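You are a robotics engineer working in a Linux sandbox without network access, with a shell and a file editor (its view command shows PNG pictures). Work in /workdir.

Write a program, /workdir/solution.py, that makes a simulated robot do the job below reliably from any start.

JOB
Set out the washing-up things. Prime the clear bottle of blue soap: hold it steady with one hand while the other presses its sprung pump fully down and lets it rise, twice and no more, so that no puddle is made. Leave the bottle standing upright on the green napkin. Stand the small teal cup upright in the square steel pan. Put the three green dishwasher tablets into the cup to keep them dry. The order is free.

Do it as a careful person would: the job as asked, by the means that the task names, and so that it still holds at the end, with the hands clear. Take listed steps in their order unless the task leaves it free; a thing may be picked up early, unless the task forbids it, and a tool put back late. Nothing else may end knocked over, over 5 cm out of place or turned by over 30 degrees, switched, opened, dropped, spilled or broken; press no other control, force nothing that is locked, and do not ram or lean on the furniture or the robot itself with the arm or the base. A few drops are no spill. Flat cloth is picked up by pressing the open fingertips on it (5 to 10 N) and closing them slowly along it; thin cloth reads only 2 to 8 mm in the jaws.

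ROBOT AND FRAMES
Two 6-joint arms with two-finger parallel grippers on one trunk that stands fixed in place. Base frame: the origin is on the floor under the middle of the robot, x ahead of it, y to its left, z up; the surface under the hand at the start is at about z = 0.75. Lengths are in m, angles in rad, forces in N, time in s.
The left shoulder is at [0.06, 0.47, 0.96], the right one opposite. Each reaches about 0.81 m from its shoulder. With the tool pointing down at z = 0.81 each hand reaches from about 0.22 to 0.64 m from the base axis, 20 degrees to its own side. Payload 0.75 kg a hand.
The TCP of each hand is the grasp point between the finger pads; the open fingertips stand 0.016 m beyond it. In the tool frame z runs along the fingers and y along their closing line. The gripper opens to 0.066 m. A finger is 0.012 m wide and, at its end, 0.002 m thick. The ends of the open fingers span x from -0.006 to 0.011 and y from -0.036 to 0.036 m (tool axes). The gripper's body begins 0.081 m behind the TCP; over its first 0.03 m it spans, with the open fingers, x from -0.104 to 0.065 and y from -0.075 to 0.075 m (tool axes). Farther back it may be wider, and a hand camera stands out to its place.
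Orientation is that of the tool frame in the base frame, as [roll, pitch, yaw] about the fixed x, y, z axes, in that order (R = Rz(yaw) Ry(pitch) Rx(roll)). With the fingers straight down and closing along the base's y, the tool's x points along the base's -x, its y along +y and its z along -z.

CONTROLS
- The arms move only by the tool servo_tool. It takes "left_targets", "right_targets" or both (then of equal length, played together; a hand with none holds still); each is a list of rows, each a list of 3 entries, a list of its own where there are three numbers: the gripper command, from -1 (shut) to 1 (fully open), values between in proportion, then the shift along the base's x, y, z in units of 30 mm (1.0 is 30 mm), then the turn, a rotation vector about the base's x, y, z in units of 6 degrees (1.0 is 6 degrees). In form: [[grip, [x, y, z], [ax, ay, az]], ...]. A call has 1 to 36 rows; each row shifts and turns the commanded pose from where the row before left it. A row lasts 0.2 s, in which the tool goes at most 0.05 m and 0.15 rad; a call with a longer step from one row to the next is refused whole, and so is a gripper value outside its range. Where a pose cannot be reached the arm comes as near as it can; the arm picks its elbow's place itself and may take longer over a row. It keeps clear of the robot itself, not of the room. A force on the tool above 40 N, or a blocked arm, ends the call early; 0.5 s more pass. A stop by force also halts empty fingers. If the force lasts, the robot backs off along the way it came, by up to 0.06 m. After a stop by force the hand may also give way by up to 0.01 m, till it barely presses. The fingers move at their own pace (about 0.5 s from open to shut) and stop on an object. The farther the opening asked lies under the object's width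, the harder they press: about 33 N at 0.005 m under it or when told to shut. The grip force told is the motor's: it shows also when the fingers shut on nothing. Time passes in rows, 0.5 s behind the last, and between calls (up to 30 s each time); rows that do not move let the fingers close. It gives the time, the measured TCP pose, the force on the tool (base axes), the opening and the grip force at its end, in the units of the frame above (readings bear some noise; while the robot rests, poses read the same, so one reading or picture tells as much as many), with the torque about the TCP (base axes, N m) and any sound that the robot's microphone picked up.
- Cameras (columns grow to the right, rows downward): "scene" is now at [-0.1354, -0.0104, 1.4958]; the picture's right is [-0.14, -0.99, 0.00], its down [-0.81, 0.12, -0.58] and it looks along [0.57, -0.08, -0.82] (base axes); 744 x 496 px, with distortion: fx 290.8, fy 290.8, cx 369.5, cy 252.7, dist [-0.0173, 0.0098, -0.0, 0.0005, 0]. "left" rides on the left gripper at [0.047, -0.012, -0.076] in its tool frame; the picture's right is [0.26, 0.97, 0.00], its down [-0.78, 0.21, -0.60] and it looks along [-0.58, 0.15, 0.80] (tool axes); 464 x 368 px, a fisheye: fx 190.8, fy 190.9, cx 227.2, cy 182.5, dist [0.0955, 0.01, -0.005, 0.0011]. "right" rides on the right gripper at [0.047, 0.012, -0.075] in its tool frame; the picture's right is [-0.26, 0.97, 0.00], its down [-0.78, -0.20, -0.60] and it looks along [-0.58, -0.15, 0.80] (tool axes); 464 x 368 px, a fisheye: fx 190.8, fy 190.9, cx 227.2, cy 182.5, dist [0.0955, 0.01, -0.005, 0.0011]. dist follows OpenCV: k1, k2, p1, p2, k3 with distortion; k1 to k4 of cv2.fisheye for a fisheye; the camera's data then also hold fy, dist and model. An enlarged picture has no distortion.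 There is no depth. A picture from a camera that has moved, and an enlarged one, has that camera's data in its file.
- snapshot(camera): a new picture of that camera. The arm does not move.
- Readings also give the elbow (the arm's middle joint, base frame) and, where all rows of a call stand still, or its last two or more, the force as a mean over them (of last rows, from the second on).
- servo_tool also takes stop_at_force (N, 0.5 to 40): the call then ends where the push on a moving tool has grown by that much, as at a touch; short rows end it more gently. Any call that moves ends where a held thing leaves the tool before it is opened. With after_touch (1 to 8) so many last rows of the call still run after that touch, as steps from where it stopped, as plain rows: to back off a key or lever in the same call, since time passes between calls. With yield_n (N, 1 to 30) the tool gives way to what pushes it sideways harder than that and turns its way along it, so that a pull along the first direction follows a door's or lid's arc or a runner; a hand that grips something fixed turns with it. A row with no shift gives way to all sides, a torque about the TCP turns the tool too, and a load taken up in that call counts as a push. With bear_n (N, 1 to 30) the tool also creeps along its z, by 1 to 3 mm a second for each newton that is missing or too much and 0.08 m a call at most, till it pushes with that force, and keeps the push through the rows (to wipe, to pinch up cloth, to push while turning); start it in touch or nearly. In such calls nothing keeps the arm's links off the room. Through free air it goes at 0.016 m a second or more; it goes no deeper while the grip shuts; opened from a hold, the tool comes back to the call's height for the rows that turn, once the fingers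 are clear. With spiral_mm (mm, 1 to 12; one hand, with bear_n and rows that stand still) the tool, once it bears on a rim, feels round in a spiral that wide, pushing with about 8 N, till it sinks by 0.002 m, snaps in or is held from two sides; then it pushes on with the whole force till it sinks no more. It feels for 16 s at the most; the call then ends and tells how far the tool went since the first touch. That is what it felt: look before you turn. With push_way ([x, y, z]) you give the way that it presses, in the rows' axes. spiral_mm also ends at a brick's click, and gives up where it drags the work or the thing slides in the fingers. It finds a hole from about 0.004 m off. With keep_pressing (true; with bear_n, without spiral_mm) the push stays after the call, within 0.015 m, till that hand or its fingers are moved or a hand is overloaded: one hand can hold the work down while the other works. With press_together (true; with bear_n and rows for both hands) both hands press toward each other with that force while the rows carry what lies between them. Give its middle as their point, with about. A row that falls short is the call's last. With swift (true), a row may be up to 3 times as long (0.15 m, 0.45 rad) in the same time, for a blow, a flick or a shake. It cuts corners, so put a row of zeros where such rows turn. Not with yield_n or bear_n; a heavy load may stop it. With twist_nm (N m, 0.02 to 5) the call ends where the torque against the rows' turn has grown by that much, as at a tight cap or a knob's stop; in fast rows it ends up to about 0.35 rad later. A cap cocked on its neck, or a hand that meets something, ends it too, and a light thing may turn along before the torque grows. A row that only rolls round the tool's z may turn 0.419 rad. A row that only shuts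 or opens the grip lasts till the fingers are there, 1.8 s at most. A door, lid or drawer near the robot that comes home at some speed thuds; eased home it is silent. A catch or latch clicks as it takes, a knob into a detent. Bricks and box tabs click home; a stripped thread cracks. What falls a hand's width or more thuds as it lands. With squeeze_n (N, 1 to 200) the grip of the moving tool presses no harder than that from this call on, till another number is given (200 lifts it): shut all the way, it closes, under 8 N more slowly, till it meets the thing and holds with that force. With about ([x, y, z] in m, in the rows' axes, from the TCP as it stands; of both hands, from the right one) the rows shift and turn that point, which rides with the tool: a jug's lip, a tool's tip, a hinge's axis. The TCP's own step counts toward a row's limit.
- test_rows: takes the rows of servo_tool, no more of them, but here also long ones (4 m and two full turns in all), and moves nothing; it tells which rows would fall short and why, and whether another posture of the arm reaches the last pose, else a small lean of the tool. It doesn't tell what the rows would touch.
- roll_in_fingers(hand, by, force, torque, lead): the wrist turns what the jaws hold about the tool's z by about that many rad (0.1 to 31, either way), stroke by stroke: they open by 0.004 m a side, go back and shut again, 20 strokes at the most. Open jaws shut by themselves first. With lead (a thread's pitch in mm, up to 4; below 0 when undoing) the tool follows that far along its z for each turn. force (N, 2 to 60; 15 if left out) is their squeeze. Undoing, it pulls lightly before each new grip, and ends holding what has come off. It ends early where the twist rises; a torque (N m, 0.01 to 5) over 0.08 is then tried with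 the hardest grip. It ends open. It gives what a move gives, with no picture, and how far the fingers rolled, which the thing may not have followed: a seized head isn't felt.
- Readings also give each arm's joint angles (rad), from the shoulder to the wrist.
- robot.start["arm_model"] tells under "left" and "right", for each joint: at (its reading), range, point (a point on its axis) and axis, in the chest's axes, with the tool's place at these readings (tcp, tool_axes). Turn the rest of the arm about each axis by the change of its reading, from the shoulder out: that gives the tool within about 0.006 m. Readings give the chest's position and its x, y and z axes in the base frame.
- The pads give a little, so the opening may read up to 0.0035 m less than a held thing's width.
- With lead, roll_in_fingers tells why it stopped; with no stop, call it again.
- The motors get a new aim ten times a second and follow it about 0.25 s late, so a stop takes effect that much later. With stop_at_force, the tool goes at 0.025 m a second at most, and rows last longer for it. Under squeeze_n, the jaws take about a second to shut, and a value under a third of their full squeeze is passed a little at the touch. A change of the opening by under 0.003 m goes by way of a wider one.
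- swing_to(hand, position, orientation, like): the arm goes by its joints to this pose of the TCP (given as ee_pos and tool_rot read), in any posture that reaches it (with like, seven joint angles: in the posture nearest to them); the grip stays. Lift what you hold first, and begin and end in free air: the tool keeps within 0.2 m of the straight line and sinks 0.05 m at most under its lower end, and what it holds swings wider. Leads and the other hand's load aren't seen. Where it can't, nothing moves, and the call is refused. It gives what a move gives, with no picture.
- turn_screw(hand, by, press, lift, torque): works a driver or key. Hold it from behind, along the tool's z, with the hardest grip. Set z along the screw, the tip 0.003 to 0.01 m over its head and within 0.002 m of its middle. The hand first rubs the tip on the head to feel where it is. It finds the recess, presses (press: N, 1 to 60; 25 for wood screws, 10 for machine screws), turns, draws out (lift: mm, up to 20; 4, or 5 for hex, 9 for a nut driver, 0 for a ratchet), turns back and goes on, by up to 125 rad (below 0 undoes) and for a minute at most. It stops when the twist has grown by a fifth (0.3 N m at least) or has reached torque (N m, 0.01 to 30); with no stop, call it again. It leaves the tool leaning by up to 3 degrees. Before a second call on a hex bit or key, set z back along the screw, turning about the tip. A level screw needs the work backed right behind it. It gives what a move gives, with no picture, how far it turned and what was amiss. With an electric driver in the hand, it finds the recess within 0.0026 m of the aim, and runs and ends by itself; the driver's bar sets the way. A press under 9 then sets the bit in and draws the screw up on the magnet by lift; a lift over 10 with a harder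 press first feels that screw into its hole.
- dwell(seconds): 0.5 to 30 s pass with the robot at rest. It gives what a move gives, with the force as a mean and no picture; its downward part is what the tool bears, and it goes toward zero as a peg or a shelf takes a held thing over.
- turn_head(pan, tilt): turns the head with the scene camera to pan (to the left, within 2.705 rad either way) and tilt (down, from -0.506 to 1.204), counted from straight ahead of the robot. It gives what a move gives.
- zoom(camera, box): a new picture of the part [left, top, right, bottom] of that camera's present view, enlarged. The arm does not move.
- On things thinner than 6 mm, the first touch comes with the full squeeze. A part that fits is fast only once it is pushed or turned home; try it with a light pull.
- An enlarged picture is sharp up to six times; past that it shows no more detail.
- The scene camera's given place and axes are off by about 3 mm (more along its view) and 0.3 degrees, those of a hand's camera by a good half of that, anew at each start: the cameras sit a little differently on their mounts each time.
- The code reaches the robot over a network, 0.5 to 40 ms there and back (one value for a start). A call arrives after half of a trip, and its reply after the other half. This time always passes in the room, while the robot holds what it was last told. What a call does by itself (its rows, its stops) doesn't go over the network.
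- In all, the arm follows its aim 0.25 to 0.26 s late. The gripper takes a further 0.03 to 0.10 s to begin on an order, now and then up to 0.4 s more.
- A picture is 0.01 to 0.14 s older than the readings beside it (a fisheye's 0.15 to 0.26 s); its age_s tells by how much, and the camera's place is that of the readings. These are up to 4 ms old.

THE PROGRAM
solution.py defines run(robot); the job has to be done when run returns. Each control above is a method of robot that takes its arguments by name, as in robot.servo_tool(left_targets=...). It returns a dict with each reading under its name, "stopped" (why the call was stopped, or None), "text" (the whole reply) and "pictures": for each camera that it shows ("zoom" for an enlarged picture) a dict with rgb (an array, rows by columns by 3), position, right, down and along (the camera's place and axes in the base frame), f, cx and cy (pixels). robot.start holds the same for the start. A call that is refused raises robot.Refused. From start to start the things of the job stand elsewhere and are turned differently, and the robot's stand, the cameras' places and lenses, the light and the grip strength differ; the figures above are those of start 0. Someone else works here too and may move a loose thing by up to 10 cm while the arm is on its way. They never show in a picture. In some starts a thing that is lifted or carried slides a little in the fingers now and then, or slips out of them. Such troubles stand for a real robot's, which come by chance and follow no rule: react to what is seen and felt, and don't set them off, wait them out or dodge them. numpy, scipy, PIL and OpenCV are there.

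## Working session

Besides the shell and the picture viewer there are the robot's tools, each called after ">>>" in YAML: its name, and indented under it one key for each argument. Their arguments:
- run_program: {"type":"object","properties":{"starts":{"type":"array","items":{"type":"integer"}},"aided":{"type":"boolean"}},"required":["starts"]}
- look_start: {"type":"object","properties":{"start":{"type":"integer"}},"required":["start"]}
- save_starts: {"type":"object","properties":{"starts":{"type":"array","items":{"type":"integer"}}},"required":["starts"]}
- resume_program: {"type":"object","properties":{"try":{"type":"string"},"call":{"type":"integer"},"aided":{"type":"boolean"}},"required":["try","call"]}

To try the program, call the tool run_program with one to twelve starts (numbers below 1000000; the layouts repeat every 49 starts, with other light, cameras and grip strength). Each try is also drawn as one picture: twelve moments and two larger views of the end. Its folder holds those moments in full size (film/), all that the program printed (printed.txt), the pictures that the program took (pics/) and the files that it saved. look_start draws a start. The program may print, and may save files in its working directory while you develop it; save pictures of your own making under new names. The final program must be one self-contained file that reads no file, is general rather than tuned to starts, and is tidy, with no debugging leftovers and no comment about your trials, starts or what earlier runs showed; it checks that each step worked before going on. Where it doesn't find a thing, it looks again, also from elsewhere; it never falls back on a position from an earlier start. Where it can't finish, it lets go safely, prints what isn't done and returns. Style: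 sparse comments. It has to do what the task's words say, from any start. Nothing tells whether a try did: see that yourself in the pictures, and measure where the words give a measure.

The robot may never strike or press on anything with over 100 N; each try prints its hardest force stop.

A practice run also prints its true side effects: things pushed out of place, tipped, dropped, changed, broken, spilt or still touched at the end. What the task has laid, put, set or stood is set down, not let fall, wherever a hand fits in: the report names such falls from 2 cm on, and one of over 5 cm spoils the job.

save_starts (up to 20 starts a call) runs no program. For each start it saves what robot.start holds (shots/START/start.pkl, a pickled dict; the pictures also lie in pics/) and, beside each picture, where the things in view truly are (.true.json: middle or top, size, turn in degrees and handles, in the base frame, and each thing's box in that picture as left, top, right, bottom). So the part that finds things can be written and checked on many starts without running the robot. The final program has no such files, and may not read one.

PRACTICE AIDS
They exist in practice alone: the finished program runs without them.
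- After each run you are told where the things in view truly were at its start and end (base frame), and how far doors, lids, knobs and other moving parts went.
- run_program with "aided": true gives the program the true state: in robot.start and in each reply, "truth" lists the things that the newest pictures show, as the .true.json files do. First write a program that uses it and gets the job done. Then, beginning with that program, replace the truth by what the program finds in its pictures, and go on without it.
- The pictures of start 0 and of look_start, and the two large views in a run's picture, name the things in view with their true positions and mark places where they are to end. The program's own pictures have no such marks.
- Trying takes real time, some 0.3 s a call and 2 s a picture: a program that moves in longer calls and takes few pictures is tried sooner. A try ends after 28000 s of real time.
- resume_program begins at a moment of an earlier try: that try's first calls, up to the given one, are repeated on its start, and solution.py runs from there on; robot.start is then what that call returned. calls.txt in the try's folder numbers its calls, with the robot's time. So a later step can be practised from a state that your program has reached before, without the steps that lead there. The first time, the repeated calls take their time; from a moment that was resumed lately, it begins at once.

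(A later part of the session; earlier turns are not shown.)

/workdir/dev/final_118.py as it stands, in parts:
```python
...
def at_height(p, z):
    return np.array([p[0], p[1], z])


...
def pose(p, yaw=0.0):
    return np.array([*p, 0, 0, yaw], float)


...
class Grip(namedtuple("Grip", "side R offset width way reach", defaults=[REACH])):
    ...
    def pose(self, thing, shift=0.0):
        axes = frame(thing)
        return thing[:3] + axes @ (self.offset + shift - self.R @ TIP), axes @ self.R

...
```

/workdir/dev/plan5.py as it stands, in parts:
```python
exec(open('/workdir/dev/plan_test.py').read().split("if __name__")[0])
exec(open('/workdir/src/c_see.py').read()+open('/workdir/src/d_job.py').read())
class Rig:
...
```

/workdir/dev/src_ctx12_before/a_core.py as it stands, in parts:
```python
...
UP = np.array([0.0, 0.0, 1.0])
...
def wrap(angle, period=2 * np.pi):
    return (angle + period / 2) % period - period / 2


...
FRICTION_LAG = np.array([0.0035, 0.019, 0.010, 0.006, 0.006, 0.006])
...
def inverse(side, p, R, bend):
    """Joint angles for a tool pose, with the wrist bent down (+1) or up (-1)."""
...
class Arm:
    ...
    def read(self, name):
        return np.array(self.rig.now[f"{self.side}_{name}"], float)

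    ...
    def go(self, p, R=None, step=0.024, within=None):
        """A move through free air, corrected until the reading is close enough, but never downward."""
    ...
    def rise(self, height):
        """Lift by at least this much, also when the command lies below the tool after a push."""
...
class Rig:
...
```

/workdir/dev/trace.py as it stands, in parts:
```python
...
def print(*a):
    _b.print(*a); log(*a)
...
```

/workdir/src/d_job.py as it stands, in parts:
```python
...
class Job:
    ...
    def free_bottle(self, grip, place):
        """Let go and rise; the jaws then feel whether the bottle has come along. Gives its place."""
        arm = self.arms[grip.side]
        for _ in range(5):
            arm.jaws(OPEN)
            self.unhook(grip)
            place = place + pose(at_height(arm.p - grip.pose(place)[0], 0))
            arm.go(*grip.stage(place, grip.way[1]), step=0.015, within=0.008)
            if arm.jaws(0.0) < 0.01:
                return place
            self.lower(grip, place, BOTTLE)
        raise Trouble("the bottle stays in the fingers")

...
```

>>> resume_program:
  try: "119_start5095"
  call: 125
  aided: true

```text
start 5095: the program ran to its end; ended at 129 s after 9 calls; force stops 0; side effects: none; picture: runs/122_start5095/film.png
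truly, at the start (base frame, m): hand soap bottle middle [0.521, 0.025, 0.828], turned -9.0 degrees; hand soap pump middle [0.52, 0.021, 0.928], slid to -0.0 (shut 0.0, open 0.013); green napkin middle [0.57, -0.21, 0.75], its own corners [[0.697, -0.041, 0.75], [0.4, -0.083, 0.75], [0.442, -0.38, 0.75], [0.739, -0.338, 0.75]], 100% lying open; brush cup middle [0.45, 0.3, 0.788], turned 180.0 degrees; cakepan top [0.6, 0.19, 0.754], turned 180.0 degrees; dishwasher tablet middle [0.418, 0.184, 0.758], turned -114.0 degrees; dishwasher tablet middle [0.394, -0.009, 0.758], turned 116.0 degrees; dishwasher tablet middle [0.347, 0.062, 0.758], turned 99.0 degrees; bunch of keys middle [0.45, -0.23, 0.754], turned -150.0 degrees
truly, at the end (base frame, m): hand soap bottle middle [0.588, -0.271, 0.829], turned -32.0 degrees; hand soap pump middle [0.586, -0.274, 0.929], slid to -0.0 (shut 0.0, open 0.013); green napkin middle [0.556, -0.198, 0.751], its own corners [[0.695, -0.046, 0.75], [0.4, -0.083, 0.75], [0.449, -0.375, 0.75], [0.688, -0.296, 0.75]], 87% lying open; brush cup middle [0.45, 0.3, 0.788], turned 180.0 degrees; cakepan top [0.6, 0.19, 0.754], turned 180.0 degrees; dishwasher tablet middle [0.418, 0.184, 0.758], turned -114.0 degrees; dishwasher tablet middle [0.394, -0.009, 0.758], turned 116.0 degrees; dishwasher tablet middle [0.347, 0.062, 0.758], turned 99.0 degrees; bunch of keys middle [0.45, -0.231, 0.754], turned -150.0 degrees; cork coaster middle [0.85, -0.17, 0.753], turned 180.0 degrees; orange middle [0.834, 0.021, 0.793], turned -180.0 degrees; fruit bowl middle [0.87, 0.01, 0.788], turned 180.0 degrees; apple middle [0.906, 0.003, 0.793], turned 178.0 degrees
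truly, parts that move: hand soap pump slides from 0 (shut) to 13 (open) mm: -0 at the start, -0 to -0 on the way, -0 at the end
{'right_ee_pos': [0.5735, -0.2043, 0.9956], 'right_tool_rot': [-3.019, -1.025, 1.47], 'right_force': [-2.1, 1.2, -8.3], 'right_torque': [0.09, -0.16, -0.31], 'right_grip_width': 0.0, 'right_gripper_force': 23.0, 'right_elbow': [0.2911, -0.428, 1.1568]}
0 ([0.588, -0.271, 0.829], [0.75, 0.907], 0, -32.0) 0.87
1 ([0.588, -0.271, 0.829], [0.75, 0.907], 0, -32.0) 0.87
2 ([0.588, -0.271, 0.829], [0.75, 0.907], 0, -32.0) 0.87
3 ([0.588, -0.271, 0.829], [0.75, 0.907], 0, -32.0) 0.87
```

>>> resume_program:
  try: "119_start5095"
  call: 122
  aided: true

```text
start 5095: the program ran to its end; ended at 126 s after 9 calls; force stops 0; side effects: none; picture: runs/123_start5095/film.png
truly, at the start (base frame, m): hand soap bottle middle [0.521, 0.025, 0.828], turned -9.0 degrees; hand soap pump middle [0.52, 0.021, 0.928], slid to -0.0 (shut 0.0, open 0.013); green napkin middle [0.57, -0.21, 0.75], its own corners [[0.697, -0.041, 0.75], [0.4, -0.083, 0.75], [0.442, -0.38, 0.75], [0.739, -0.338, 0.75]], 100% lying open; brush cup middle [0.45, 0.3, 0.788], turned 180.0 degrees; cakepan top [0.6, 0.19, 0.754], turned 180.0 degrees; dishwasher tablet middle [0.418, 0.184, 0.758], turned -114.0 degrees; dishwasher tablet middle [0.394, -0.009, 0.758], turned 116.0 degrees; dishwasher tablet middle [0.347, 0.062, 0.758], turned 99.0 degrees; bunch of keys middle [0.45, -0.23, 0.754], turned -150.0 degrees
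truly, at the end (base frame, m): hand soap bottle middle [0.588, -0.271, 0.829], turned -32.0 degrees; hand soap pump middle [0.586, -0.274, 0.929], slid to -0.0 (shut 0.0, open 0.013); green napkin middle [0.556, -0.198, 0.751], its own corners [[0.695, -0.046, 0.75], [0.4, -0.083, 0.75], [0.449, -0.375, 0.75], [0.688, -0.296, 0.75]], 87% lying open; brush cup middle [0.45, 0.3, 0.788], turned 180.0 degrees; cakepan top [0.6, 0.19, 0.754], turned 180.0 degrees; dishwasher tablet middle [0.418, 0.184, 0.758], turned -114.0 degrees; dishwasher tablet middle [0.394, -0.009, 0.758], turned 116.0 degrees; dishwasher tablet middle [0.347, 0.062, 0.758], turned 99.0 degrees; bunch of keys middle [0.45, -0.231, 0.754], turned -150.0 degrees; cork coaster middle [0.85, -0.17, 0.753], turned 180.0 degrees; orange middle [0.834, 0.021, 0.793], turned -180.0 degrees; fruit bowl middle [0.87, 0.01, 0.788], turned 180.0 degrees; apple middle [0.906, 0.003, 0.793], turned 178.0 degrees; cake pan middle [0.6, 0.19, 0.772], turned 180.0 degrees
truly, parts that move: hand soap pump slides from 0 (shut) to 13 (open) mm: -0 at the start, -0 to -0 on the way, -0 at the end
{'right_ee_pos': [0.5715, -0.203, 0.9613], 'right_tool_rot': [-3.03, -1.025, 1.475], 'right_force': [-2.1, 0.3, -8.2], 'right_torque': [0.05, -0.17, -0.32], 'right_grip_width': 0.0656, 'right_gripper_force': 0.0, 'right_elbow': [0.2951, -0.426, 1.1508]}
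0 ([0.588, -0.271, 0.829], [0.75, 0.907], 0, -32.0) 0.87
1 ([0.588, -0.271, 0.829], [0.75, 0.907], 0, -32.0) 0.87
2 ([0.588, -0.271, 0.829], [0.75, 0.907], 0, -32.0) 0.87
3 ([0.588, -0.271, 0.829], [0.75, 0.907], 0, -32.0) 0.87
```

>>> resume_program:
  try: "119_start5095"
  call: 120
  aided: true

```text
start 5095: the program ran to its end; ended at 125 s after 9 calls; force stops 0; side effects: hand soap is still touched; picture: runs/124_start5095/film.png
truly, at the start (base frame, m): hand soap bottle middle [0.521, 0.025, 0.828], turned -9.0 degrees; hand soap pump middle [0.52, 0.021, 0.928], slid to -0.0 (shut 0.0, open 0.013); green napkin middle [0.57, -0.21, 0.75], its own corners [[0.697, -0.041, 0.75], [0.4, -0.083, 0.75], [0.442, -0.38, 0.75], [0.739, -0.338, 0.75]], 100% lying open; brush cup middle [0.45, 0.3, 0.788], turned 180.0 degrees; cakepan top [0.6, 0.19, 0.754], turned 180.0 degrees; dishwasher tablet middle [0.418, 0.184, 0.758], turned -114.0 degrees; dishwasher tablet middle [0.394, -0.009, 0.758], turned 116.0 degrees; dishwasher tablet middle [0.347, 0.062, 0.758], turned 99.0 degrees; bunch of keys middle [0.45, -0.23, 0.754], turned -150.0 degrees
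truly, at the end (base frame, m): hand soap bottle middle [0.57, -0.211, 0.829], turned 11.0 degrees; hand soap pump middle [0.571, -0.214, 0.929], slid to -0.0 (shut 0.0, open 0.013); green napkin middle [0.569, -0.21, 0.75], its own corners [[0.697, -0.041, 0.75], [0.4, -0.083, 0.75], [0.442, -0.38, 0.75], [0.739, -0.338, 0.75]], 100% lying open; brush cup middle [0.45, 0.3, 0.788], turned 180.0 degrees; cakepan top [0.6, 0.19, 0.754], turned 180.0 degrees; dishwasher tablet middle [0.418, 0.184, 0.758], turned -114.0 degrees; dishwasher tablet middle [0.394, -0.009, 0.758], turned 116.0 degrees; dishwasher tablet middle [0.347, 0.062, 0.758], turned 99.0 degrees; bunch of keys middle [0.45, -0.23, 0.754], turned -150.0 degrees; cork coaster middle [0.85, -0.17, 0.753], turned 180.0 degrees; orange middle [0.834, 0.021, 0.793], turned -180.0 degrees; fruit bowl middle [0.87, 0.01, 0.788], turned 180.0 degrees; apple middle [0.906, 0.003, 0.793], turned 178.0 degrees; cake pan middle [0.6, 0.19, 0.772], turned 180.0 degrees; fork middle [0.98, -0.23, 0.756], turned 0.0 degrees
truly, parts that move: hand soap pump slides from 0 (shut) to 13 (open) mm: -0 at the start, -0 to 13 on the way, -0 at the end
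{'right_ee_pos': [0.567, -0.205, 0.9166], 'right_tool_rot': [-3.016, -1.046, 1.447], 'right_force': [5.3, 0.6, 4.9], 'right_mean force': [6.77, 0.9, 5.25], 'right_torque': [-0.01, 0.23, 0.25], 'right_grip_width': 0.0656, 'right_gripper_force': 0.2, 'right_elbow': [0.302, -0.4261, 1.1412]}
0 ([0.57, -0.211, 0.829], [0.75, 0.908], 0, 11.0) 1.0
1 ([0.57, -0.211, 0.829], [0.75, 0.908], 0, 11.0) 1.0
2 ([0.57, -0.211, 0.829], [0.75, 0.907], 0, 11.0) 1.0
3 ([0.57, -0.211, 0.829], [0.75, 0.907], 0, 11.0) 1.0
```

```bash
cd /workdir && cat > solution.py <<'EOF'
def run(robot):
    for i in range(12):
        s = robot.servo_tool(right_targets=[[1, [0, 0, 0.15], [0, 0, 0]]])
        r = robot.snapshot(camera='scene')
        T = {t['name']: t for t in r.get('truth', [])}
        b, n = T.get('hand soap bottle'), T.get('green napkin')
        print(i, s['right_ee_pos'], s['right_force'], b and (b['centre'], b['foot_top_z'], b.get('tilt'), b['yaw']), n and n['lies_open'])
EOF
```

```text
(no output)
```

>>> resume_program:
  try: "119_start5095"
  call: 121
  aided: true

```text
start 5095: the program ran to its end; ended at 129 s after 24 calls; force stops 0; side effects: none; picture: runs/125_start5095/film.png
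truly, at the start (base frame, m): hand soap bottle middle [0.521, 0.025, 0.828], turned -9.0 degrees; hand soap pump middle [0.52, 0.021, 0.928], slid to -0.0 (shut 0.0, open 0.013); green napkin middle [0.57, -0.21, 0.75], its own corners [[0.697, -0.041, 0.75], [0.4, -0.083, 0.75], [0.442, -0.38, 0.75], [0.739, -0.338, 0.75]], 100% lying open; brush cup middle [0.45, 0.3, 0.788], turned 180.0 degrees; cakepan top [0.6, 0.19, 0.754], turned 180.0 degrees; dishwasher tablet middle [0.418, 0.184, 0.758], turned -114.0 degrees; dishwasher tablet middle [0.394, -0.009, 0.758], turned 116.0 degrees; dishwasher tablet middle [0.347, 0.062, 0.758], turned 99.0 degrees; bunch of keys middle [0.45, -0.23, 0.754], turned -150.0 degrees
truly, at the end (base frame, m): hand soap bottle middle [0.57, -0.211, 0.829], turned 12.0 degrees; hand soap pump middle [0.57, -0.214, 0.929], slid to -0.0 (shut 0.0, open 0.013); green napkin middle [0.569, -0.21, 0.75], its own corners [[0.697, -0.042, 0.75], [0.4, -0.083, 0.75], [0.442, -0.38, 0.75], [0.739, -0.338, 0.75]], 100% lying open; brush cup middle [0.45, 0.3, 0.788], turned 180.0 degrees; cakepan top [0.6, 0.19, 0.754], turned 180.0 degrees; dishwasher tablet middle [0.418, 0.184, 0.758], turned -114.0 degrees; dishwasher tablet middle [0.394, -0.009, 0.758], turned 116.0 degrees; dishwasher tablet middle [0.347, 0.062, 0.758], turned 99.0 degrees; bunch of keys middle [0.45, -0.23, 0.754], turned -150.0 degrees; cork coaster middle [0.85, -0.17, 0.753], turned 180.0 degrees; orange middle [0.834, 0.021, 0.793], turned -180.0 degrees; fruit bowl middle [0.87, 0.01, 0.788], turned 180.0 degrees; apple middle [0.906, 0.003, 0.793], turned 178.0 degrees; cake pan middle [0.6, 0.19, 0.772], turned 180.0 degrees
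truly, parts that move: hand soap pump slides from 0 (shut) to 13 (open) mm: -0 at the start, -0 to -0 on the way, -0 at the end
0 [0.5673, -0.205, 0.9166] [-0.5, 0.1, 1.7] ([0.57, -0.211, 0.829], [0.75, 0.908], 0, 11.0) 1.0
1 [0.5664, -0.2052, 0.9162] [-3.6, -0.6, -0.6] ([0.57, -0.211, 0.829], [0.75, 0.907], 0, 12.0) 1.0
2 [0.566, -0.2055, 0.9165] [-8.1, -0.9, -2.2] ([0.57, -0.211, 0.829], [0.75, 0.908], 0, 12.0) 1.0
3 [0.5655, -0.2058, 0.9168] [-3.2, 0.2, -5.2] ([0.569, -0.211, 0.829], [0.75, 0.907], 0, 12.0) 1.0
4 [0.5647, -0.2058, 0.9171] [-1.9, 0.5, -6.8] ([0.569, -0.211, 0.829], [0.75, 0.908], 0, 12.0) 1.0
5 [0.5647, -0.206, 0.9182] [-2.7, 0.0, -7.9] ([0.57, -0.211, 0.829], [0.75, 0.907], 0, 12.0) 1.0
6 [0.5652, -0.206, 0.9219] [-0.4, 0.9, -7.4] ([0.57, -0.211, 0.829], [0.75, 0.907], 0, 12.0) 1.0
7 [0.5651, -0.2058, 0.9271] [-3.7, -0.1, -8.8] ([0.57, -0.211, 0.829], [0.75, 0.907], 0, 12.0) 1.0
8 [0.5647, -0.2059, 0.9315] [-1.1, 1.2, -8.0] ([0.57, -0.211, 0.829], [0.75, 0.907], 0, 12.0) 1.0
9 [0.5659, -0.2057, 0.9361] [-3.4, -0.3, -8.5] ([0.57, -0.211, 0.829], [0.75, 0.907], 0, 12.0) 1.0
10 [0.5662, -0.2057, 0.9397] [-2.0, -0.6, -8.6] ([0.57, -0.211, 0.829], [0.75, 0.907], 0, 12.0) 1.0
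11 [0.5658, -0.2058, 0.9443] [-2.7, 0.8, -8.1] ([0.57, -0.211, 0.829], [0.75, 0.907], 0, 12.0) 1.0
```

```bash
cd /workdir && cat > dev/x12.py <<'EOF'


def run(robot):
    start = dict(robot.dwell(seconds=0.5)); start['pictures'] = {}
    for cam in ('scene',):
        start['pictures'][cam] = robot.snapshot(camera=cam)['pictures'][cam]
    class Proxy:
        def __getattr__(s, n): return start if n == 'start' else getattr(robot, n)
    rig = Rig(Proxy()); arm = rig.right
    arm.lag = np.clip(wrap(inverse('right', arm.p - 0.02 * UP, arm.R, arm.bend) - arm.q), -FRICTION_LAG, FRICTION_LAG)
    def show(tag):
        r = robot.snapshot(camera='scene')
        T = {t['name']: t for t in r.get('truth', [])}
        b, n = T.get('hand soap bottle'), T.get('green napkin')
        print(tag, arm.p, arm.read('force'), b and (b['centre'], b['foot_top_z'], b.get('tilt'), b['yaw']), n and n['lies_open'])
    goal, R = np.array([0.5715, -0.203, 0.9665]), Rotation.from_euler('xyz', [-3.03, -1.025, 1.475]).as_matrix()
    if RISE:
        arm.rise(0.008); show('rise')
    arm.go(goal, R, step=0.015, within=0.008); show('go')
EOF
(cat src/a_core.py dev/x12.py; echo "RISE = False") > solution.py
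```

```text
(no output)
```

>>> resume_program:
  try: "119_start5095"
  call: 121
  aided: true

```text
start 5095: the program ran to its end; ended at 122 s after 4 calls; force stops 0; side effects: none; picture: runs/126_start5095/film.png
truly, at the start (base frame, m): hand soap bottle middle [0.521, 0.025, 0.828], turned -9.0 degrees; hand soap pump middle [0.52, 0.021, 0.928], slid to -0.0 (shut 0.0, open 0.013); green napkin middle [0.57, -0.21, 0.75], its own corners [[0.697, -0.041, 0.75], [0.4, -0.083, 0.75], [0.442, -0.38, 0.75], [0.739, -0.338, 0.75]], 100% lying open; brush cup middle [0.45, 0.3, 0.788], turned 180.0 degrees; cakepan top [0.6, 0.19, 0.754], turned 180.0 degrees; dishwasher tablet middle [0.418, 0.184, 0.758], turned -114.0 degrees; dishwasher tablet middle [0.394, -0.009, 0.758], turned 116.0 degrees; dishwasher tablet middle [0.347, 0.062, 0.758], turned 99.0 degrees; bunch of keys middle [0.45, -0.23, 0.754], turned -150.0 degrees
truly, at the end (base frame, m): hand soap bottle middle [0.574, -0.213, 0.829], turned 14.0 degrees; hand soap pump middle [0.575, -0.217, 0.929], slid to -0.0 (shut 0.0, open 0.013); green napkin middle [0.57, -0.211, 0.75], its own corners [[0.701, -0.045, 0.75], [0.403, -0.082, 0.75], [0.442, -0.379, 0.75], [0.739, -0.338, 0.75]], 100% lying open; brush cup middle [0.45, 0.3, 0.788], turned 180.0 degrees; cakepan top [0.6, 0.19, 0.754], turned 180.0 degrees; dishwasher tablet middle [0.418, 0.184, 0.758], turned -114.0 degrees; dishwasher tablet middle [0.394, -0.009, 0.758], turned 116.0 degrees; dishwasher tablet middle [0.347, 0.062, 0.758], turned 99.0 degrees; bunch of keys middle [0.451, -0.23, 0.754], turned -151.0 degrees; cork coaster middle [0.85, -0.17, 0.753], turned 180.0 degrees;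 orange middle [0.834, 0.021, 0.793], turned -180.0 degrees; fruit bowl middle [0.87, 0.01, 0.788], turned 180.0 degrees; apple middle [0.906, 0.003, 0.793], turned 178.0 degrees; cake pan middle [0.6, 0.19, 0.772], turned 180.0 degrees
truly, parts that move: hand soap pump slides from 0 (shut) to 13 (open) mm: -0 at the start, -0 to -0 on the way, -0 at the end
go [ 0.5735 -0.2037  0.9654] [-2.2 -1.5 -8.6] ([0.574, -0.213, 0.829], [0.75, 0.907], 0, 14.0) 1.0
```

```bash
cd /workdir && (cat src/a_core.py dev/x12.py; echo "RISE = True") > solution.py
```

```text
(no output)
```

>>> resume_program:
  try: "119_start5095"
  call: 121
  aided: true

```text
start 5095: the program ran to its end; ended at 125 s after 8 calls; force stops 0; side effects: none; picture: runs/127_start5095/film.png
truly, at the start (base frame, m): hand soap bottle middle [0.521, 0.025, 0.828], turned -9.0 degrees; hand soap pump middle [0.52, 0.021, 0.928], slid to -0.0 (shut 0.0, open 0.013); green napkin middle [0.57, -0.21, 0.75], its own corners [[0.697, -0.041, 0.75], [0.4, -0.083, 0.75], [0.442, -0.38, 0.75], [0.739, -0.338, 0.75]], 100% lying open; brush cup middle [0.45, 0.3, 0.788], turned 180.0 degrees; cakepan top [0.6, 0.19, 0.754], turned 180.0 degrees; dishwasher tablet middle [0.418, 0.184, 0.758], turned -114.0 degrees; dishwasher tablet middle [0.394, -0.009, 0.758], turned 116.0 degrees; dishwasher tablet middle [0.347, 0.062, 0.758], turned 99.0 degrees; bunch of keys middle [0.45, -0.23, 0.754], turned -150.0 degrees
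truly, at the end (base frame, m): hand soap bottle middle [0.57, -0.211, 0.829], turned 12.0 degrees; hand soap pump middle [0.57, -0.215, 0.929], slid to -0.0 (shut 0.0, open 0.013); green napkin middle [0.569, -0.21, 0.75], its own corners [[0.697, -0.041, 0.75], [0.4, -0.083, 0.75], [0.442, -0.38, 0.75], [0.739, -0.338, 0.75]], 100% lying open; brush cup middle [0.45, 0.3, 0.788], turned 180.0 degrees; cakepan top [0.6, 0.19, 0.754], turned 180.0 degrees; dishwasher tablet middle [0.418, 0.184, 0.758], turned -114.0 degrees; dishwasher tablet middle [0.394, -0.009, 0.758], turned 116.0 degrees; dishwasher tablet middle [0.347, 0.062, 0.758], turned 99.0 degrees; bunch of keys middle [0.45, -0.23, 0.754], turned -150.0 degrees; cork coaster middle [0.85, -0.17, 0.753], turned 180.0 degrees; orange middle [0.834, 0.021, 0.793], turned -180.0 degrees; fruit bowl middle [0.87, 0.01, 0.788], turned 180.0 degrees; apple middle [0.906, 0.003, 0.793], turned 178.0 degrees; cake pan middle [0.6, 0.19, 0.772], turned 180.0 degrees
truly, parts that move: hand soap pump slides from 0 (shut) to 13 (open) mm: -0 at the start, -0 to -0 on the way, -0 at the end
rise [ 0.5652 -0.2057  0.931 ] [-2.5  0.6 -8. ] ([0.57, -0.211, 0.829], [0.75, 0.908], 0, 12.0) 1.0
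go [ 0.5738 -0.2035  0.9691] [-1.6 -1.  -7.7] ([0.57, -0.211, 0.829], [0.75, 0.908], 0, 12.0) 1.0
```

```bash
cd /workdir && python - <<'EOF'
p='/workdir/src/d_job.py'
s=open(p).read()
old="""            place = place + pose(at_height(arm.p - grip.pose(place)[0], 0))
            arm.go("""
new="""            place = place + pose(at_height(arm.p - grip.pose(place)[0], 0))
            arm.rise(0.008)
            arm.go("""
assert s.count(old)==1
open(p,'w').write(s.replace(old,new))
EOF
sh dev/build.sh final && cp solution.py dev/final_128.py && diff dev/final_118.py solution.py
```

```text
1353a1354
>             arm.rise(0.008)
```

>>> run_program:
  starts: [5107,5108,5109,5110,5111,5112,5113,5114,5115,5116,5117,5118]

```text
start 5107: the program ran to its end; ended at 296 s after 298 calls; force stops 0; side effects: none; picture: runs/128_start5107/film.png
truly, at the start (base frame, m): hand soap bottle middle [0.585, 0.024, 0.828], turned 84.0 degrees; hand soap pump middle [0.589, 0.023, 0.928], slid to -0.0 (shut 0.0, open 0.013); green napkin middle [0.52, -0.21, 0.75], its own corners [[0.647, -0.041, 0.75], [0.35, -0.083, 0.75], [0.392, -0.38, 0.75], [0.689, -0.338, 0.75]], 100% lying open; brush cup middle [0.4, 0.3, 0.788], turned 180.0 degrees; cakepan top [0.55, 0.19, 0.754], turned 180.0 degrees; dishwasher tablet middle [0.311, 0.179, 0.758], turned -110.0 degrees; dishwasher tablet middle [0.326, 0.015, 0.758], turned 101.0 degrees; dishwasher tablet middle [0.418, 0.061, 0.758], turned -72.0 degrees; bunch of keys middle [0.4, -0.23, 0.754], turned -150.0 degrees; cake pan middle [0.55, 0.19, 0.772], turned 180.0 degrees
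truly, at the end (base frame, m): hand soap bottle middle [0.517, -0.207, 0.829], turned 11.0 degrees; hand soap pump middle [0.518, -0.211, 0.929], slid to -0.0 (shut 0.0, open 0.013); green napkin middle [0.519, -0.21, 0.75], its own corners [[0.647, -0.041, 0.75], [0.35, -0.083, 0.75], [0.392, -0.379, 0.75], [0.689, -0.338, 0.75]], 100% lying open; brush cup middle [0.549, 0.193, 0.792], turned 175.0 degrees; cakepan top [0.55, 0.19, 0.754], turned 180.0 degrees; dishwasher tablet middle [0.55, 0.193, 0.766], turned -21.0 degrees; dishwasher tablet middle [0.548, 0.194, 0.782], turned -19.0 degrees; dishwasher tablet middle [0.553, 0.191, 0.798], turned -23.0 degrees; bunch of keys middle [0.4, -0.23, 0.754], turned -150.0 degrees
truly, parts that move: hand soap pump slides from 0 (shut) to 13 (open) mm: -0 at the start, -0 to 13 on the way, -0 at the end
Looking again: the tablet is not where it was.
Done.

start 5108: the program ran to its end; ended at 285 s after 275 calls; force stops 0; side effects: none; picture: runs/128_start5108/film.png
truly, at the start (base frame, m): hand soap bottle middle [0.5, -0.05, 0.828], turned 180.0 degrees; hand soap pump middle [0.5, -0.046, 0.928], slid to -0.0 (shut 0.0, open 0.013); green napkin middle [0.57, -0.26, 0.75], its own corners [[0.697, -0.091, 0.75], [0.4, -0.133, 0.75], [0.442, -0.43, 0.75], [0.739, -0.388, 0.75]], 100% lying open; brush cup middle [0.45, 0.25, 0.788], turned 180.0 degrees; cakepan top [0.6, 0.14, 0.754], turned 180.0 degrees; dishwasher tablet middle [0.314, 0.108, 0.758], turned 16.0 degrees; dishwasher tablet middle [0.287, 0.014, 0.758], turned 132.0 degrees; dishwasher tablet middle [0.414, 0.017, 0.758], turned 170.0 degrees; bunch of keys middle [0.45, -0.28, 0.754], turned -150.0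 degrees
truly, at the end (base frame, m): hand soap bottle middle [0.567, -0.258, 0.829], turned -10.0 degrees; hand soap pump middle [0.566, -0.262, 0.929], slid to -0.0 (shut 0.0, open 0.013); green napkin middle [0.57, -0.26, 0.75], its own corners [[0.697, -0.091, 0.75], [0.404, -0.133, 0.75], [0.442, -0.43, 0.75], [0.739, -0.388, 0.75]], 100% lying open; brush cup middle [0.559, 0.169, 0.792], turned -176.0 degrees; cakepan top [0.6, 0.14, 0.754], turned 180.0 degrees; dishwasher tablet middle [0.559, 0.171, 0.766], turned -11.0 degrees; dishwasher tablet middle [0.56, 0.17, 0.782], turned 166.0 degrees; dishwasher tablet middle [0.56, 0.17, 0.798], turned 173.0 degrees; bunch of keys middle [0.45, -0.28, 0.754], turned -150.0 degrees
truly, parts that move: hand soap pump slides from 0 (shut) to 13 (open) mm: -0 at the start, -0 to 13 on the way, -0 at the end
Done.

start 5109: the program ran to its end; ended at 257 s after 244 calls; force stops 0; side effects: none; picture: runs/128_start5109/film.png
truly, at the start (base frame, m): hand soap bottle middle [0.5, 0.0, 0.828], turned 180.0 degrees; hand soap pump middle [0.5, 0.004, 0.928], slid to -0.0 (shut 0.0, open 0.013); green napkin middle [0.57, -0.21, 0.75], its own corners [[0.697, -0.041, 0.75], [0.4, -0.083, 0.75], [0.442, -0.379, 0.75], [0.739, -0.338, 0.75]], 100% lying open; brush cup middle [0.45, 0.3, 0.788], turned 180.0 degrees; cakepan top [0.6, 0.19, 0.754], turned -180.0 degrees; dishwasher tablet middle [0.419, 0.112, 0.758], turned 170.0 degrees; dishwasher tablet middle [0.318, 0.052, 0.758], turned 35.0 degrees; dishwasher tablet middle [0.353, 0.116, 0.758], turned 93.0 degrees; bunch of keys middle [0.45, -0.23, 0.754], turned -150.0 degrees; cake pan middle [0.6, 0.19, 0.772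], turned -180.0 degrees
truly, at the end (base frame, m): hand soap bottle middle [0.575, -0.212, 0.829], turned 109.0 degrees; hand soap pump middle [0.579, -0.211, 0.929], slid to -0.0 (shut 0.0, open 0.013); green napkin middle [0.57, -0.21, 0.75], its own corners [[0.697, -0.041, 0.75], [0.4, -0.083, 0.75], [0.442, -0.379, 0.75], [0.739, -0.338, 0.75]], 100% lying open; brush cup middle [0.559, 0.215, 0.792], turned -176.0 degrees; cakepan top [0.6, 0.19, 0.754], turned 180.0 degrees; dishwasher tablet middle [0.556, 0.216, 0.782], turned 162.0 degrees; dishwasher tablet middle [0.559, 0.217, 0.766], turned 162.0 degrees; dishwasher tablet middle [0.558, 0.219, 0.798], turned 163.0 degrees; bunch of keys middle [0.45, -0.23, 0.754], turned -150.0 degrees
truly, parts that move: hand soap pump slides from 0 (shut) to 13 (open) mm: -0 at the start, -0 to 13 on the way, -0 at the end
Done.

start 5110: the program ran to its end; ended at 251 s after 245 calls; force stops 0; side effects: none; picture: runs/128_start5110/film.png
truly, at the start (base frame, m): hand soap bottle middle [0.476, -0.044, 0.828], turned 7.0 degrees; hand soap pump middle [0.476, -0.048, 0.928], slid to -0.0 (shut 0.0, open 0.013); green napkin middle [0.57, -0.26, 0.75], its own corners [[0.697, -0.091, 0.75], [0.4, -0.133, 0.75], [0.442, -0.43, 0.75], [0.739, -0.388, 0.75]], 100% lying open; brush cup middle [0.45, 0.25, 0.788], turned 180.0 degrees; cakepan top [0.6, 0.14, 0.754], turned 180.0 degrees; dishwasher tablet middle [0.393, 0.127, 0.758], turned -110.0 degrees; dishwasher tablet middle [0.34, -0.042, 0.758], turned 36.0 degrees; dishwasher tablet middle [0.339, 0.088, 0.758], turned 138.0 degrees
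truly, at the end (base frame, m): hand soap bottle middle [0.577, -0.257, 0.829], turned -9.0 degrees; hand soap pump middle [0.576, -0.261, 0.929], slid to -0.0 (shut 0.0, open 0.013); green napkin middle [0.569, -0.26, 0.75], its own corners [[0.697, -0.091, 0.75], [0.4, -0.133, 0.75], [0.442, -0.43, 0.75], [0.739, -0.388, 0.75]], 100% lying open; brush cup middle [0.56, 0.17, 0.792], turned -173.0 degrees; cakepan top [0.6, 0.14, 0.754], turned 180.0 degrees; dishwasher tablet middle [0.561, 0.171, 0.766], turned -10.0 degrees; dishwasher tablet middle [0.563, 0.17, 0.798], turned -5.0 degrees; dishwasher tablet middle [0.563, 0.17, 0.782], turned 171.0 degrees; bunch of keys middle [0.45, -0.28, 0.754], turned -150.0 degrees
truly, parts that move: hand soap pump slides from 0 (shut) to 13 (open) mm: -0 at the start, -0 to 13 on the way, -0 at the end
Done.

start 5111: the program ran to its end; ended at 319 s after 299 calls; force stops 0; side effects: none; picture: runs/128_start5111/film.png
truly, at the start (base frame, m): hand soap bottle middle [0.559, -0.034, 0.828], turned -167.0 degrees; hand soap pump middle [0.558, -0.03, 0.928], slid to -0.0 (shut 0.0, open 0.013); green napkin middle [0.52, -0.26, 0.75], its own corners [[0.647, -0.091, 0.75], [0.35, -0.133, 0.75], [0.392, -0.429, 0.75], [0.689, -0.388, 0.75]], 100% lying open; brush cup middle [0.4, 0.25, 0.788], turned 180.0 degrees; cakepan top [0.55, 0.14, 0.754], turned -180.0 degrees; dishwasher tablet middle [0.337, 0.07, 0.758], turned -171.0 degrees; dishwasher tablet middle [0.287, 0.011, 0.758], turned -82.0 degrees; dishwasher tablet middle [0.363, -0.012, 0.758], turned -176.0 degrees; bunch of keys middle [0.4, -0.28, 0.754], turned -150.0 degrees; cake pan middle [0.55, 0.14, 0.772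], turned -180.0 degrees
truly, at the end (base frame, m): hand soap bottle middle [0.525, -0.269, 0.829], turned 95.0 degrees; hand soap pump middle [0.529, -0.269, 0.929], slid to -0.0 (shut 0.0, open 0.013); green napkin middle [0.52, -0.26, 0.75], its own corners [[0.647, -0.091, 0.75], [0.351, -0.134, 0.75], [0.392, -0.429, 0.75], [0.689, -0.388, 0.75]], 100% lying open; brush cup middle [0.512, 0.169, 0.792], turned -175.0 degrees; cakepan top [0.55, 0.14, 0.754], turned 180.0 degrees; dishwasher tablet middle [0.512, 0.168, 0.766], turned 139.0 degrees; dishwasher tablet middle [0.514, 0.172, 0.782], turned -31.0 degrees; dishwasher tablet middle [0.516, 0.169, 0.798], turned -25.0 degrees; bunch of keys middle [0.4, -0.28, 0.754], turned -150.0 degrees
truly, parts that move: hand soap pump slides from 0 (shut) to 13 (open) mm: -0 at the start, -0 to 13 on the way, -0 at the end
Looking again: the tablet is not where it was.
Done.

start 5112: the program ran to its end; ended at 296 s after 282 calls; force stops 0; side effects: none; picture: runs/128_start5112/film.png
truly, at the start (base frame, m): hand soap bottle middle [0.583, 0.059, 0.828], turned 178.0 degrees; hand soap pump middle [0.583, 0.063, 0.928], slid to -0.0 (shut 0.0, open 0.013); green napkin middle [0.52, -0.16, 0.75], its own corners [[0.647, 0.009, 0.75], [0.35, -0.033, 0.75], [0.392, -0.329, 0.75], [0.689, -0.288, 0.75]], 100% lying open; brush cup middle [0.4, 0.35, 0.788], turned 180.0 degrees; cakepan top [0.55, 0.24, 0.754], turned -180.0 degrees; dishwasher tablet middle [0.335, 0.228, 0.758], turned -85.0 degrees; dishwasher tablet middle [0.244, 0.117, 0.758], turned -74.0 degrees; dishwasher tablet middle [0.336, 0.082, 0.758], turned 96.0 degrees; cake pan middle [0.55, 0.24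, 0.772], turned -180.0 degrees
truly, at the end (base frame, m): hand soap bottle middle [0.529, -0.155, 0.829], turned 91.0 degrees; hand soap pump middle [0.533, -0.155, 0.929], slid to -0.0 (shut 0.0, open 0.013); green napkin middle [0.52, -0.16, 0.75], its own corners [[0.647, 0.009, 0.75], [0.35, -0.033, 0.75], [0.392, -0.329, 0.75], [0.689, -0.288, 0.75]], 100% lying open; brush cup middle [0.551, 0.25, 0.792], turned -175.0 degrees; cakepan top [0.55, 0.24, 0.754], turned 180.0 degrees; dishwasher tablet middle [0.554, 0.248, 0.798], turned -16.0 degrees; dishwasher tablet middle [0.551, 0.252, 0.766], turned -14.0 degrees; dishwasher tablet middle [0.554, 0.248, 0.782], turned 165.0 degrees; bunch of keys middle [0.4, -0.18, 0.754], turned -150.0 degrees
truly, parts that move: hand soap pump slides from 0 (shut) to 13 (open) mm: -0 at the start, -0 to 13 on the way, -0 at the end
Done.

start 5113: the program ran to its end; ended at 245 s after 241 calls; force stops 0; side effects: none; picture: runs/128_start5113/film.png
truly, at the start (base frame, m): hand soap bottle middle [0.478, -0.038, 0.828], turned -94.0 degrees; hand soap pump middle [0.474, -0.038, 0.928], slid to -0.0 (shut 0.0, open 0.013); green napkin middle [0.57, -0.26, 0.75], its own corners [[0.697, -0.091, 0.75], [0.4, -0.133, 0.75], [0.442, -0.43, 0.75], [0.739, -0.388, 0.75]], 100% lying open; brush cup middle [0.45, 0.25, 0.788], turned 180.0 degrees; cakepan top [0.6, 0.14, 0.754], turned 180.0 degrees; dishwasher tablet middle [0.325, 0.123, 0.758], turned -61.0 degrees; dishwasher tablet middle [0.34, 0.048, 0.758], turned -27.0 degrees; dishwasher tablet middle [0.389, -0.011, 0.758], turned -78.0 degrees; bunch of keys middle [0.45, -0.28, 0.754], turned -150.0 degrees
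truly, at the end (base frame, m): hand soap bottle middle [0.576, -0.262, 0.829], turned -30.0 degrees; hand soap pump middle [0.574, -0.266, 0.929], slid to -0.0 (shut 0.0, open 0.013); green napkin middle [0.569, -0.26, 0.75], its own corners [[0.697, -0.091, 0.75], [0.4, -0.133, 0.75], [0.442, -0.429, 0.75], [0.739, -0.388, 0.75]], 100% lying open; brush cup middle [0.566, 0.161, 0.792], turned -128.0 degrees; cakepan top [0.6, 0.14, 0.754], turned 180.0 degrees; dishwasher tablet middle [0.565, 0.163, 0.766], turned 38.0 degrees; dishwasher tablet middle [0.564, 0.162, 0.782], turned 40.0 degrees; dishwasher tablet middle [0.562, 0.163, 0.798], turned 52.0 degrees; bunch of keys middle [0.45, -0.28, 0.754], turned -150.0 degrees
truly, parts that move: hand soap pump slides from 0 (shut) to 13 (open) mm: -0 at the start, -0 to 13 on the way, -0 at the end
Done.

start 5114: the program ran to its end; ended at 285 s after 286 calls; force stops 0; side effects: none; picture: runs/128_start5114/film.png
truly, at the start (base frame, m): hand soap bottle middle [0.498, -0.028, 0.828], turned 23.0 degrees; hand soap pump middle [0.5, -0.032, 0.928], slid to -0.0 (shut 0.0, open 0.013); green napkin middle [0.52, -0.26, 0.75], its own corners [[0.647, -0.091, 0.75], [0.35, -0.133, 0.75], [0.392, -0.43, 0.75], [0.689, -0.388, 0.75]], 100% lying open; brush cup middle [0.4, 0.25, 0.788], turned 180.0 degrees; cakepan top [0.55, 0.14, 0.754], turned 180.0 degrees; dishwasher tablet middle [0.402, 0.144, 0.758], turned 33.0 degrees; dishwasher tablet middle [0.326, 0.112, 0.758], turned 177.0 degrees; dishwasher tablet middle [0.377, -0.011, 0.758], turned -178.0 degrees; bunch of keys middle [0.4, -0.28, 0.754], turned -150.0 degrees
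truly, at the end (base frame, m): hand soap bottle middle [0.517, -0.256, 0.829], turned 10.0 degrees; hand soap pump middle [0.518, -0.26, 0.929], slid to -0.0 (shut 0.0, open 0.013); green napkin middle [0.519, -0.26, 0.75], its own corners [[0.647, -0.091, 0.75], [0.35, -0.133, 0.75], [0.392, -0.429, 0.75], [0.689, -0.388, 0.75]], 100% lying open; brush cup middle [0.527, 0.162, 0.792], turned 179.0 degrees; cakepan top [0.55, 0.14, 0.754], turned 180.0 degrees; dishwasher tablet middle [0.53, 0.165, 0.782], turned -63.0 degrees; dishwasher tablet middle [0.528, 0.16, 0.766], turned 142.0 degrees; dishwasher tablet middle [0.53, 0.163, 0.798], turned -26.0 degrees; bunch of keys middle [0.4, -0.28, 0.754], turned -150.0 degrees
truly, parts that move: hand soap pump slides from 0 (shut) to 13 (open) mm: -0 at the start, -0 to 13 on the way, -0 at the end
Looking again: the tablet is not where it was.
Done.

start 5115: the program ran to its end; ended at 247 s after 236 calls; force stops 0; side effects: none; picture: runs/128_start5115/film.png
truly, at the start (base frame, m): hand soap bottle middle [0.453, -0.027, 0.828], turned 83.0 degrees; hand soap pump middle [0.457, -0.028, 0.928], slid to -0.0 (shut 0.0, open 0.013); green napkin middle [0.52, -0.26, 0.75], its own corners [[0.647, -0.091, 0.75], [0.35, -0.133, 0.75], [0.392, -0.43, 0.75], [0.689, -0.388, 0.75]], 100% lying open; brush cup middle [0.4, 0.25, 0.788], turned 180.0 degrees; cakepan top [0.55, 0.14, 0.754], turned 180.0 degrees; dishwasher tablet middle [0.337, 0.14, 0.758], turned -84.0 degrees; dishwasher tablet middle [0.339, 0.062, 0.758], turned -103.0 degrees; dishwasher tablet middle [0.354, -0.019, 0.758], turned -55.0 degrees; bunch of keys middle [0.4, -0.28, 0.754], turned -150.0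 degrees
truly, at the end (base frame, m): hand soap bottle middle [0.52, -0.259, 0.829], turned 10.0 degrees; hand soap pump middle [0.521, -0.263, 0.929], slid to -0.0 (shut 0.0, open 0.013); green napkin middle [0.519, -0.26, 0.75], its own corners [[0.647, -0.091, 0.75], [0.35, -0.133, 0.75], [0.392, -0.43, 0.75], [0.689, -0.388, 0.75]], 100% lying open; brush cup middle [0.521, 0.156, 0.792], turned 174.0 degrees; cakepan top [0.55, 0.14, 0.754], turned 180.0 degrees; dishwasher tablet middle [0.52, 0.157, 0.766], turned -39.0 degrees; dishwasher tablet middle [0.525, 0.157, 0.782], turned -45.0 degrees; dishwasher tablet middle [0.521, 0.159, 0.798], turned -38.0 degrees; bunch of keys middle [0.4, -0.28, 0.754], turned -150.0 degrees
truly, parts that move: hand soap pump slides from 0 (shut) to 13 (open) mm: -0 at the start, -0 to 13 on the way, -0 at the end
Done.

start 5116: the program ran to its end; ended at 279 s after 284 calls; force stops 0; side effects: none; picture: runs/128_start5116/film.png
truly, at the start (base frame, m): hand soap bottle middle [0.467, 0.037, 0.828], turned 90.0 degrees; hand soap pump middle [0.471, 0.037, 0.928], slid to -0.0 (shut 0.0, open 0.013); green napkin middle [0.52, -0.21, 0.75], its own corners [[0.647, -0.041, 0.75], [0.35, -0.083, 0.75], [0.392, -0.38, 0.75], [0.689, -0.338, 0.75]], 100% lying open; brush cup middle [0.4, 0.3, 0.788], turned 180.0 degrees; cakepan top [0.55, 0.19, 0.754], turned 180.0 degrees; dishwasher tablet middle [0.413, 0.173, 0.758], turned 35.0 degrees; dishwasher tablet middle [0.371, -0.015, 0.758], turned -79.0 degrees; dishwasher tablet middle [0.35, 0.054, 0.758], turned 39.0 degrees; bunch of keys middle [0.4, -0.23, 0.754], turned -150.0 degrees; cake pan middle [0.55, 0.19, 0.772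], turned 180.0 degrees
truly, at the end (base frame, m): hand soap bottle middle [0.515, -0.214, 0.829], turned 8.0 degrees; hand soap pump middle [0.516, -0.218, 0.929], slid to -0.0 (shut 0.0, open 0.013); green napkin middle [0.52, -0.21, 0.75], its own corners [[0.647, -0.041, 0.75], [0.351, -0.083, 0.75], [0.392, -0.38, 0.75], [0.689, -0.338, 0.75]], 100% lying open; brush cup middle [0.535, 0.201, 0.792], turned -179.0 degrees; cakepan top [0.55, 0.19, 0.754], turned 180.0 degrees; dishwasher tablet middle [0.539, 0.198, 0.798], turned 150.0 degrees; dishwasher tablet middle [0.538, 0.2, 0.782], turned -18.0 degrees; dishwasher tablet middle [0.535, 0.199, 0.766], turned -16.0 degrees; bunch of keys middle [0.4, -0.23, 0.754], turned -150.0 degrees
truly, parts that move: hand soap pump slides from 0 (shut) to 13 (open) mm: -0 at the start, -0 to 13 on the way, -0 at the end
Done.

start 5117: the program ran to its end; ended at 311 s after 295 calls; force stops 0; side effects: none; picture: runs/128_start5117/film.png
truly, at the start (base frame, m): hand soap bottle middle [0.483, -0.035, 0.828], turned -89.0 degrees; hand soap pump middle [0.479, -0.035, 0.928], slid to -0.0 (shut 0.0, open 0.013); green napkin middle [0.52, -0.26, 0.75], its own corners [[0.647, -0.091, 0.75], [0.35, -0.133, 0.75], [0.392, -0.43, 0.75], [0.689, -0.388, 0.75]], 100% lying open; brush cup middle [0.4, 0.25, 0.788], turned 180.0 degrees; cakepan top [0.55, 0.14, 0.754], turned 180.0 degrees; dishwasher tablet middle [0.363, 0.14, 0.758], turned 86.0 degrees; dishwasher tablet middle [0.333, 0.066, 0.758], turned 32.0 degrees; dishwasher tablet middle [0.389, 0.025, 0.758], turned 169.0 degrees; bunch of keys middle [0.4, -0.28, 0.754], turned -150.0 degrees; cake pan middle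 [0.55, 0.14, 0.772], turned 180.0 degrees
truly, at the end (base frame, m): hand soap bottle middle [0.517, -0.251, 0.829], turned 12.0 degrees; hand soap pump middle [0.517, -0.255, 0.929], slid to -0.0 (shut 0.0, open 0.013); green napkin middle [0.52, -0.26, 0.75], its own corners [[0.647, -0.091, 0.75], [0.35, -0.133, 0.75], [0.392, -0.429, 0.75], [0.689, -0.388, 0.75]], 100% lying open; brush cup middle [0.511, 0.171, 0.792], turned -177.0 degrees; cakepan top [0.55, 0.14, 0.754], turned 180.0 degrees; dishwasher tablet middle [0.511, 0.17, 0.766], turned 139.0 degrees; dishwasher tablet middle [0.51, 0.17, 0.782], turned 139.0 degrees; dishwasher tablet middle [0.51, 0.171, 0.798], turned -33.0 degrees; bunch of keys middle [0.4, -0.28, 0.754], turned -150.0 degrees
truly, parts that move: hand soap pump slides from 0 (shut) to 13 (open) mm: -0 at the start, -0 to 13 on the way, -0 at the end
Looking again: the cup is not in the fingers.
Done.

start 5118: the program ran to its end; ended at 271 s after 264 calls; force stops 0; side effects: none; picture: runs/128_start5118/film.png
truly, at the start (base frame, m): hand soap bottle middle [0.543, 0.01, 0.828], turned -5.0 degrees; hand soap pump middle [0.543, 0.006, 0.928], slid to -0.0 (shut 0.0, open 0.013); green napkin middle [0.52, -0.21, 0.75], its own corners [[0.647, -0.041, 0.75], [0.35, -0.083, 0.75], [0.392, -0.379, 0.75], [0.689, -0.338, 0.75]], 100% lying open; brush cup middle [0.4, 0.3, 0.788], turned 180.0 degrees; cakepan top [0.55, 0.19, 0.754], turned -180.0 degrees; dishwasher tablet middle [0.417, 0.158, 0.758], turned 67.0 degrees; dishwasher tablet middle [0.314, 0.154, 0.758], turned 38.0 degrees; dishwasher tablet middle [0.321, 0.076, 0.758], turned -99.0 degrees; bunch of keys middle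 [0.4, -0.23, 0.754], turned -150.0 degrees
truly, at the end (base frame, m): hand soap bottle middle [0.53, -0.213, 0.829], turned 12.0 degrees; hand soap pump middle [0.531, -0.217, 0.929], slid to -0.0 (shut 0.0, open 0.013); green napkin middle [0.52, -0.21, 0.75], its own corners [[0.647, -0.041, 0.75], [0.351, -0.083, 0.75], [0.392, -0.379, 0.75], [0.689, -0.338, 0.75]], 100% lying open; brush cup middle [0.533, 0.201, 0.792], turned 178.0 degrees; cakepan top [0.55, 0.19, 0.754], turned 180.0 degrees; dishwasher tablet middle [0.536, 0.201, 0.798], turned 153.0 degrees; dishwasher tablet middle [0.534, 0.202, 0.766], turned -17.0 degrees; dishwasher tablet middle [0.531, 0.2, 0.782], turned 164.0 degrees; bunch of keys middle [0.4, -0.23, 0.754], turned -150.0 degrees
truly, parts that move: hand soap pump slides from 0 (shut) to 13 (open) mm: -0 at the start, -0 to 13 on the way, -0 at the end
Looking again: the tablet is not where it was.
Done.
```

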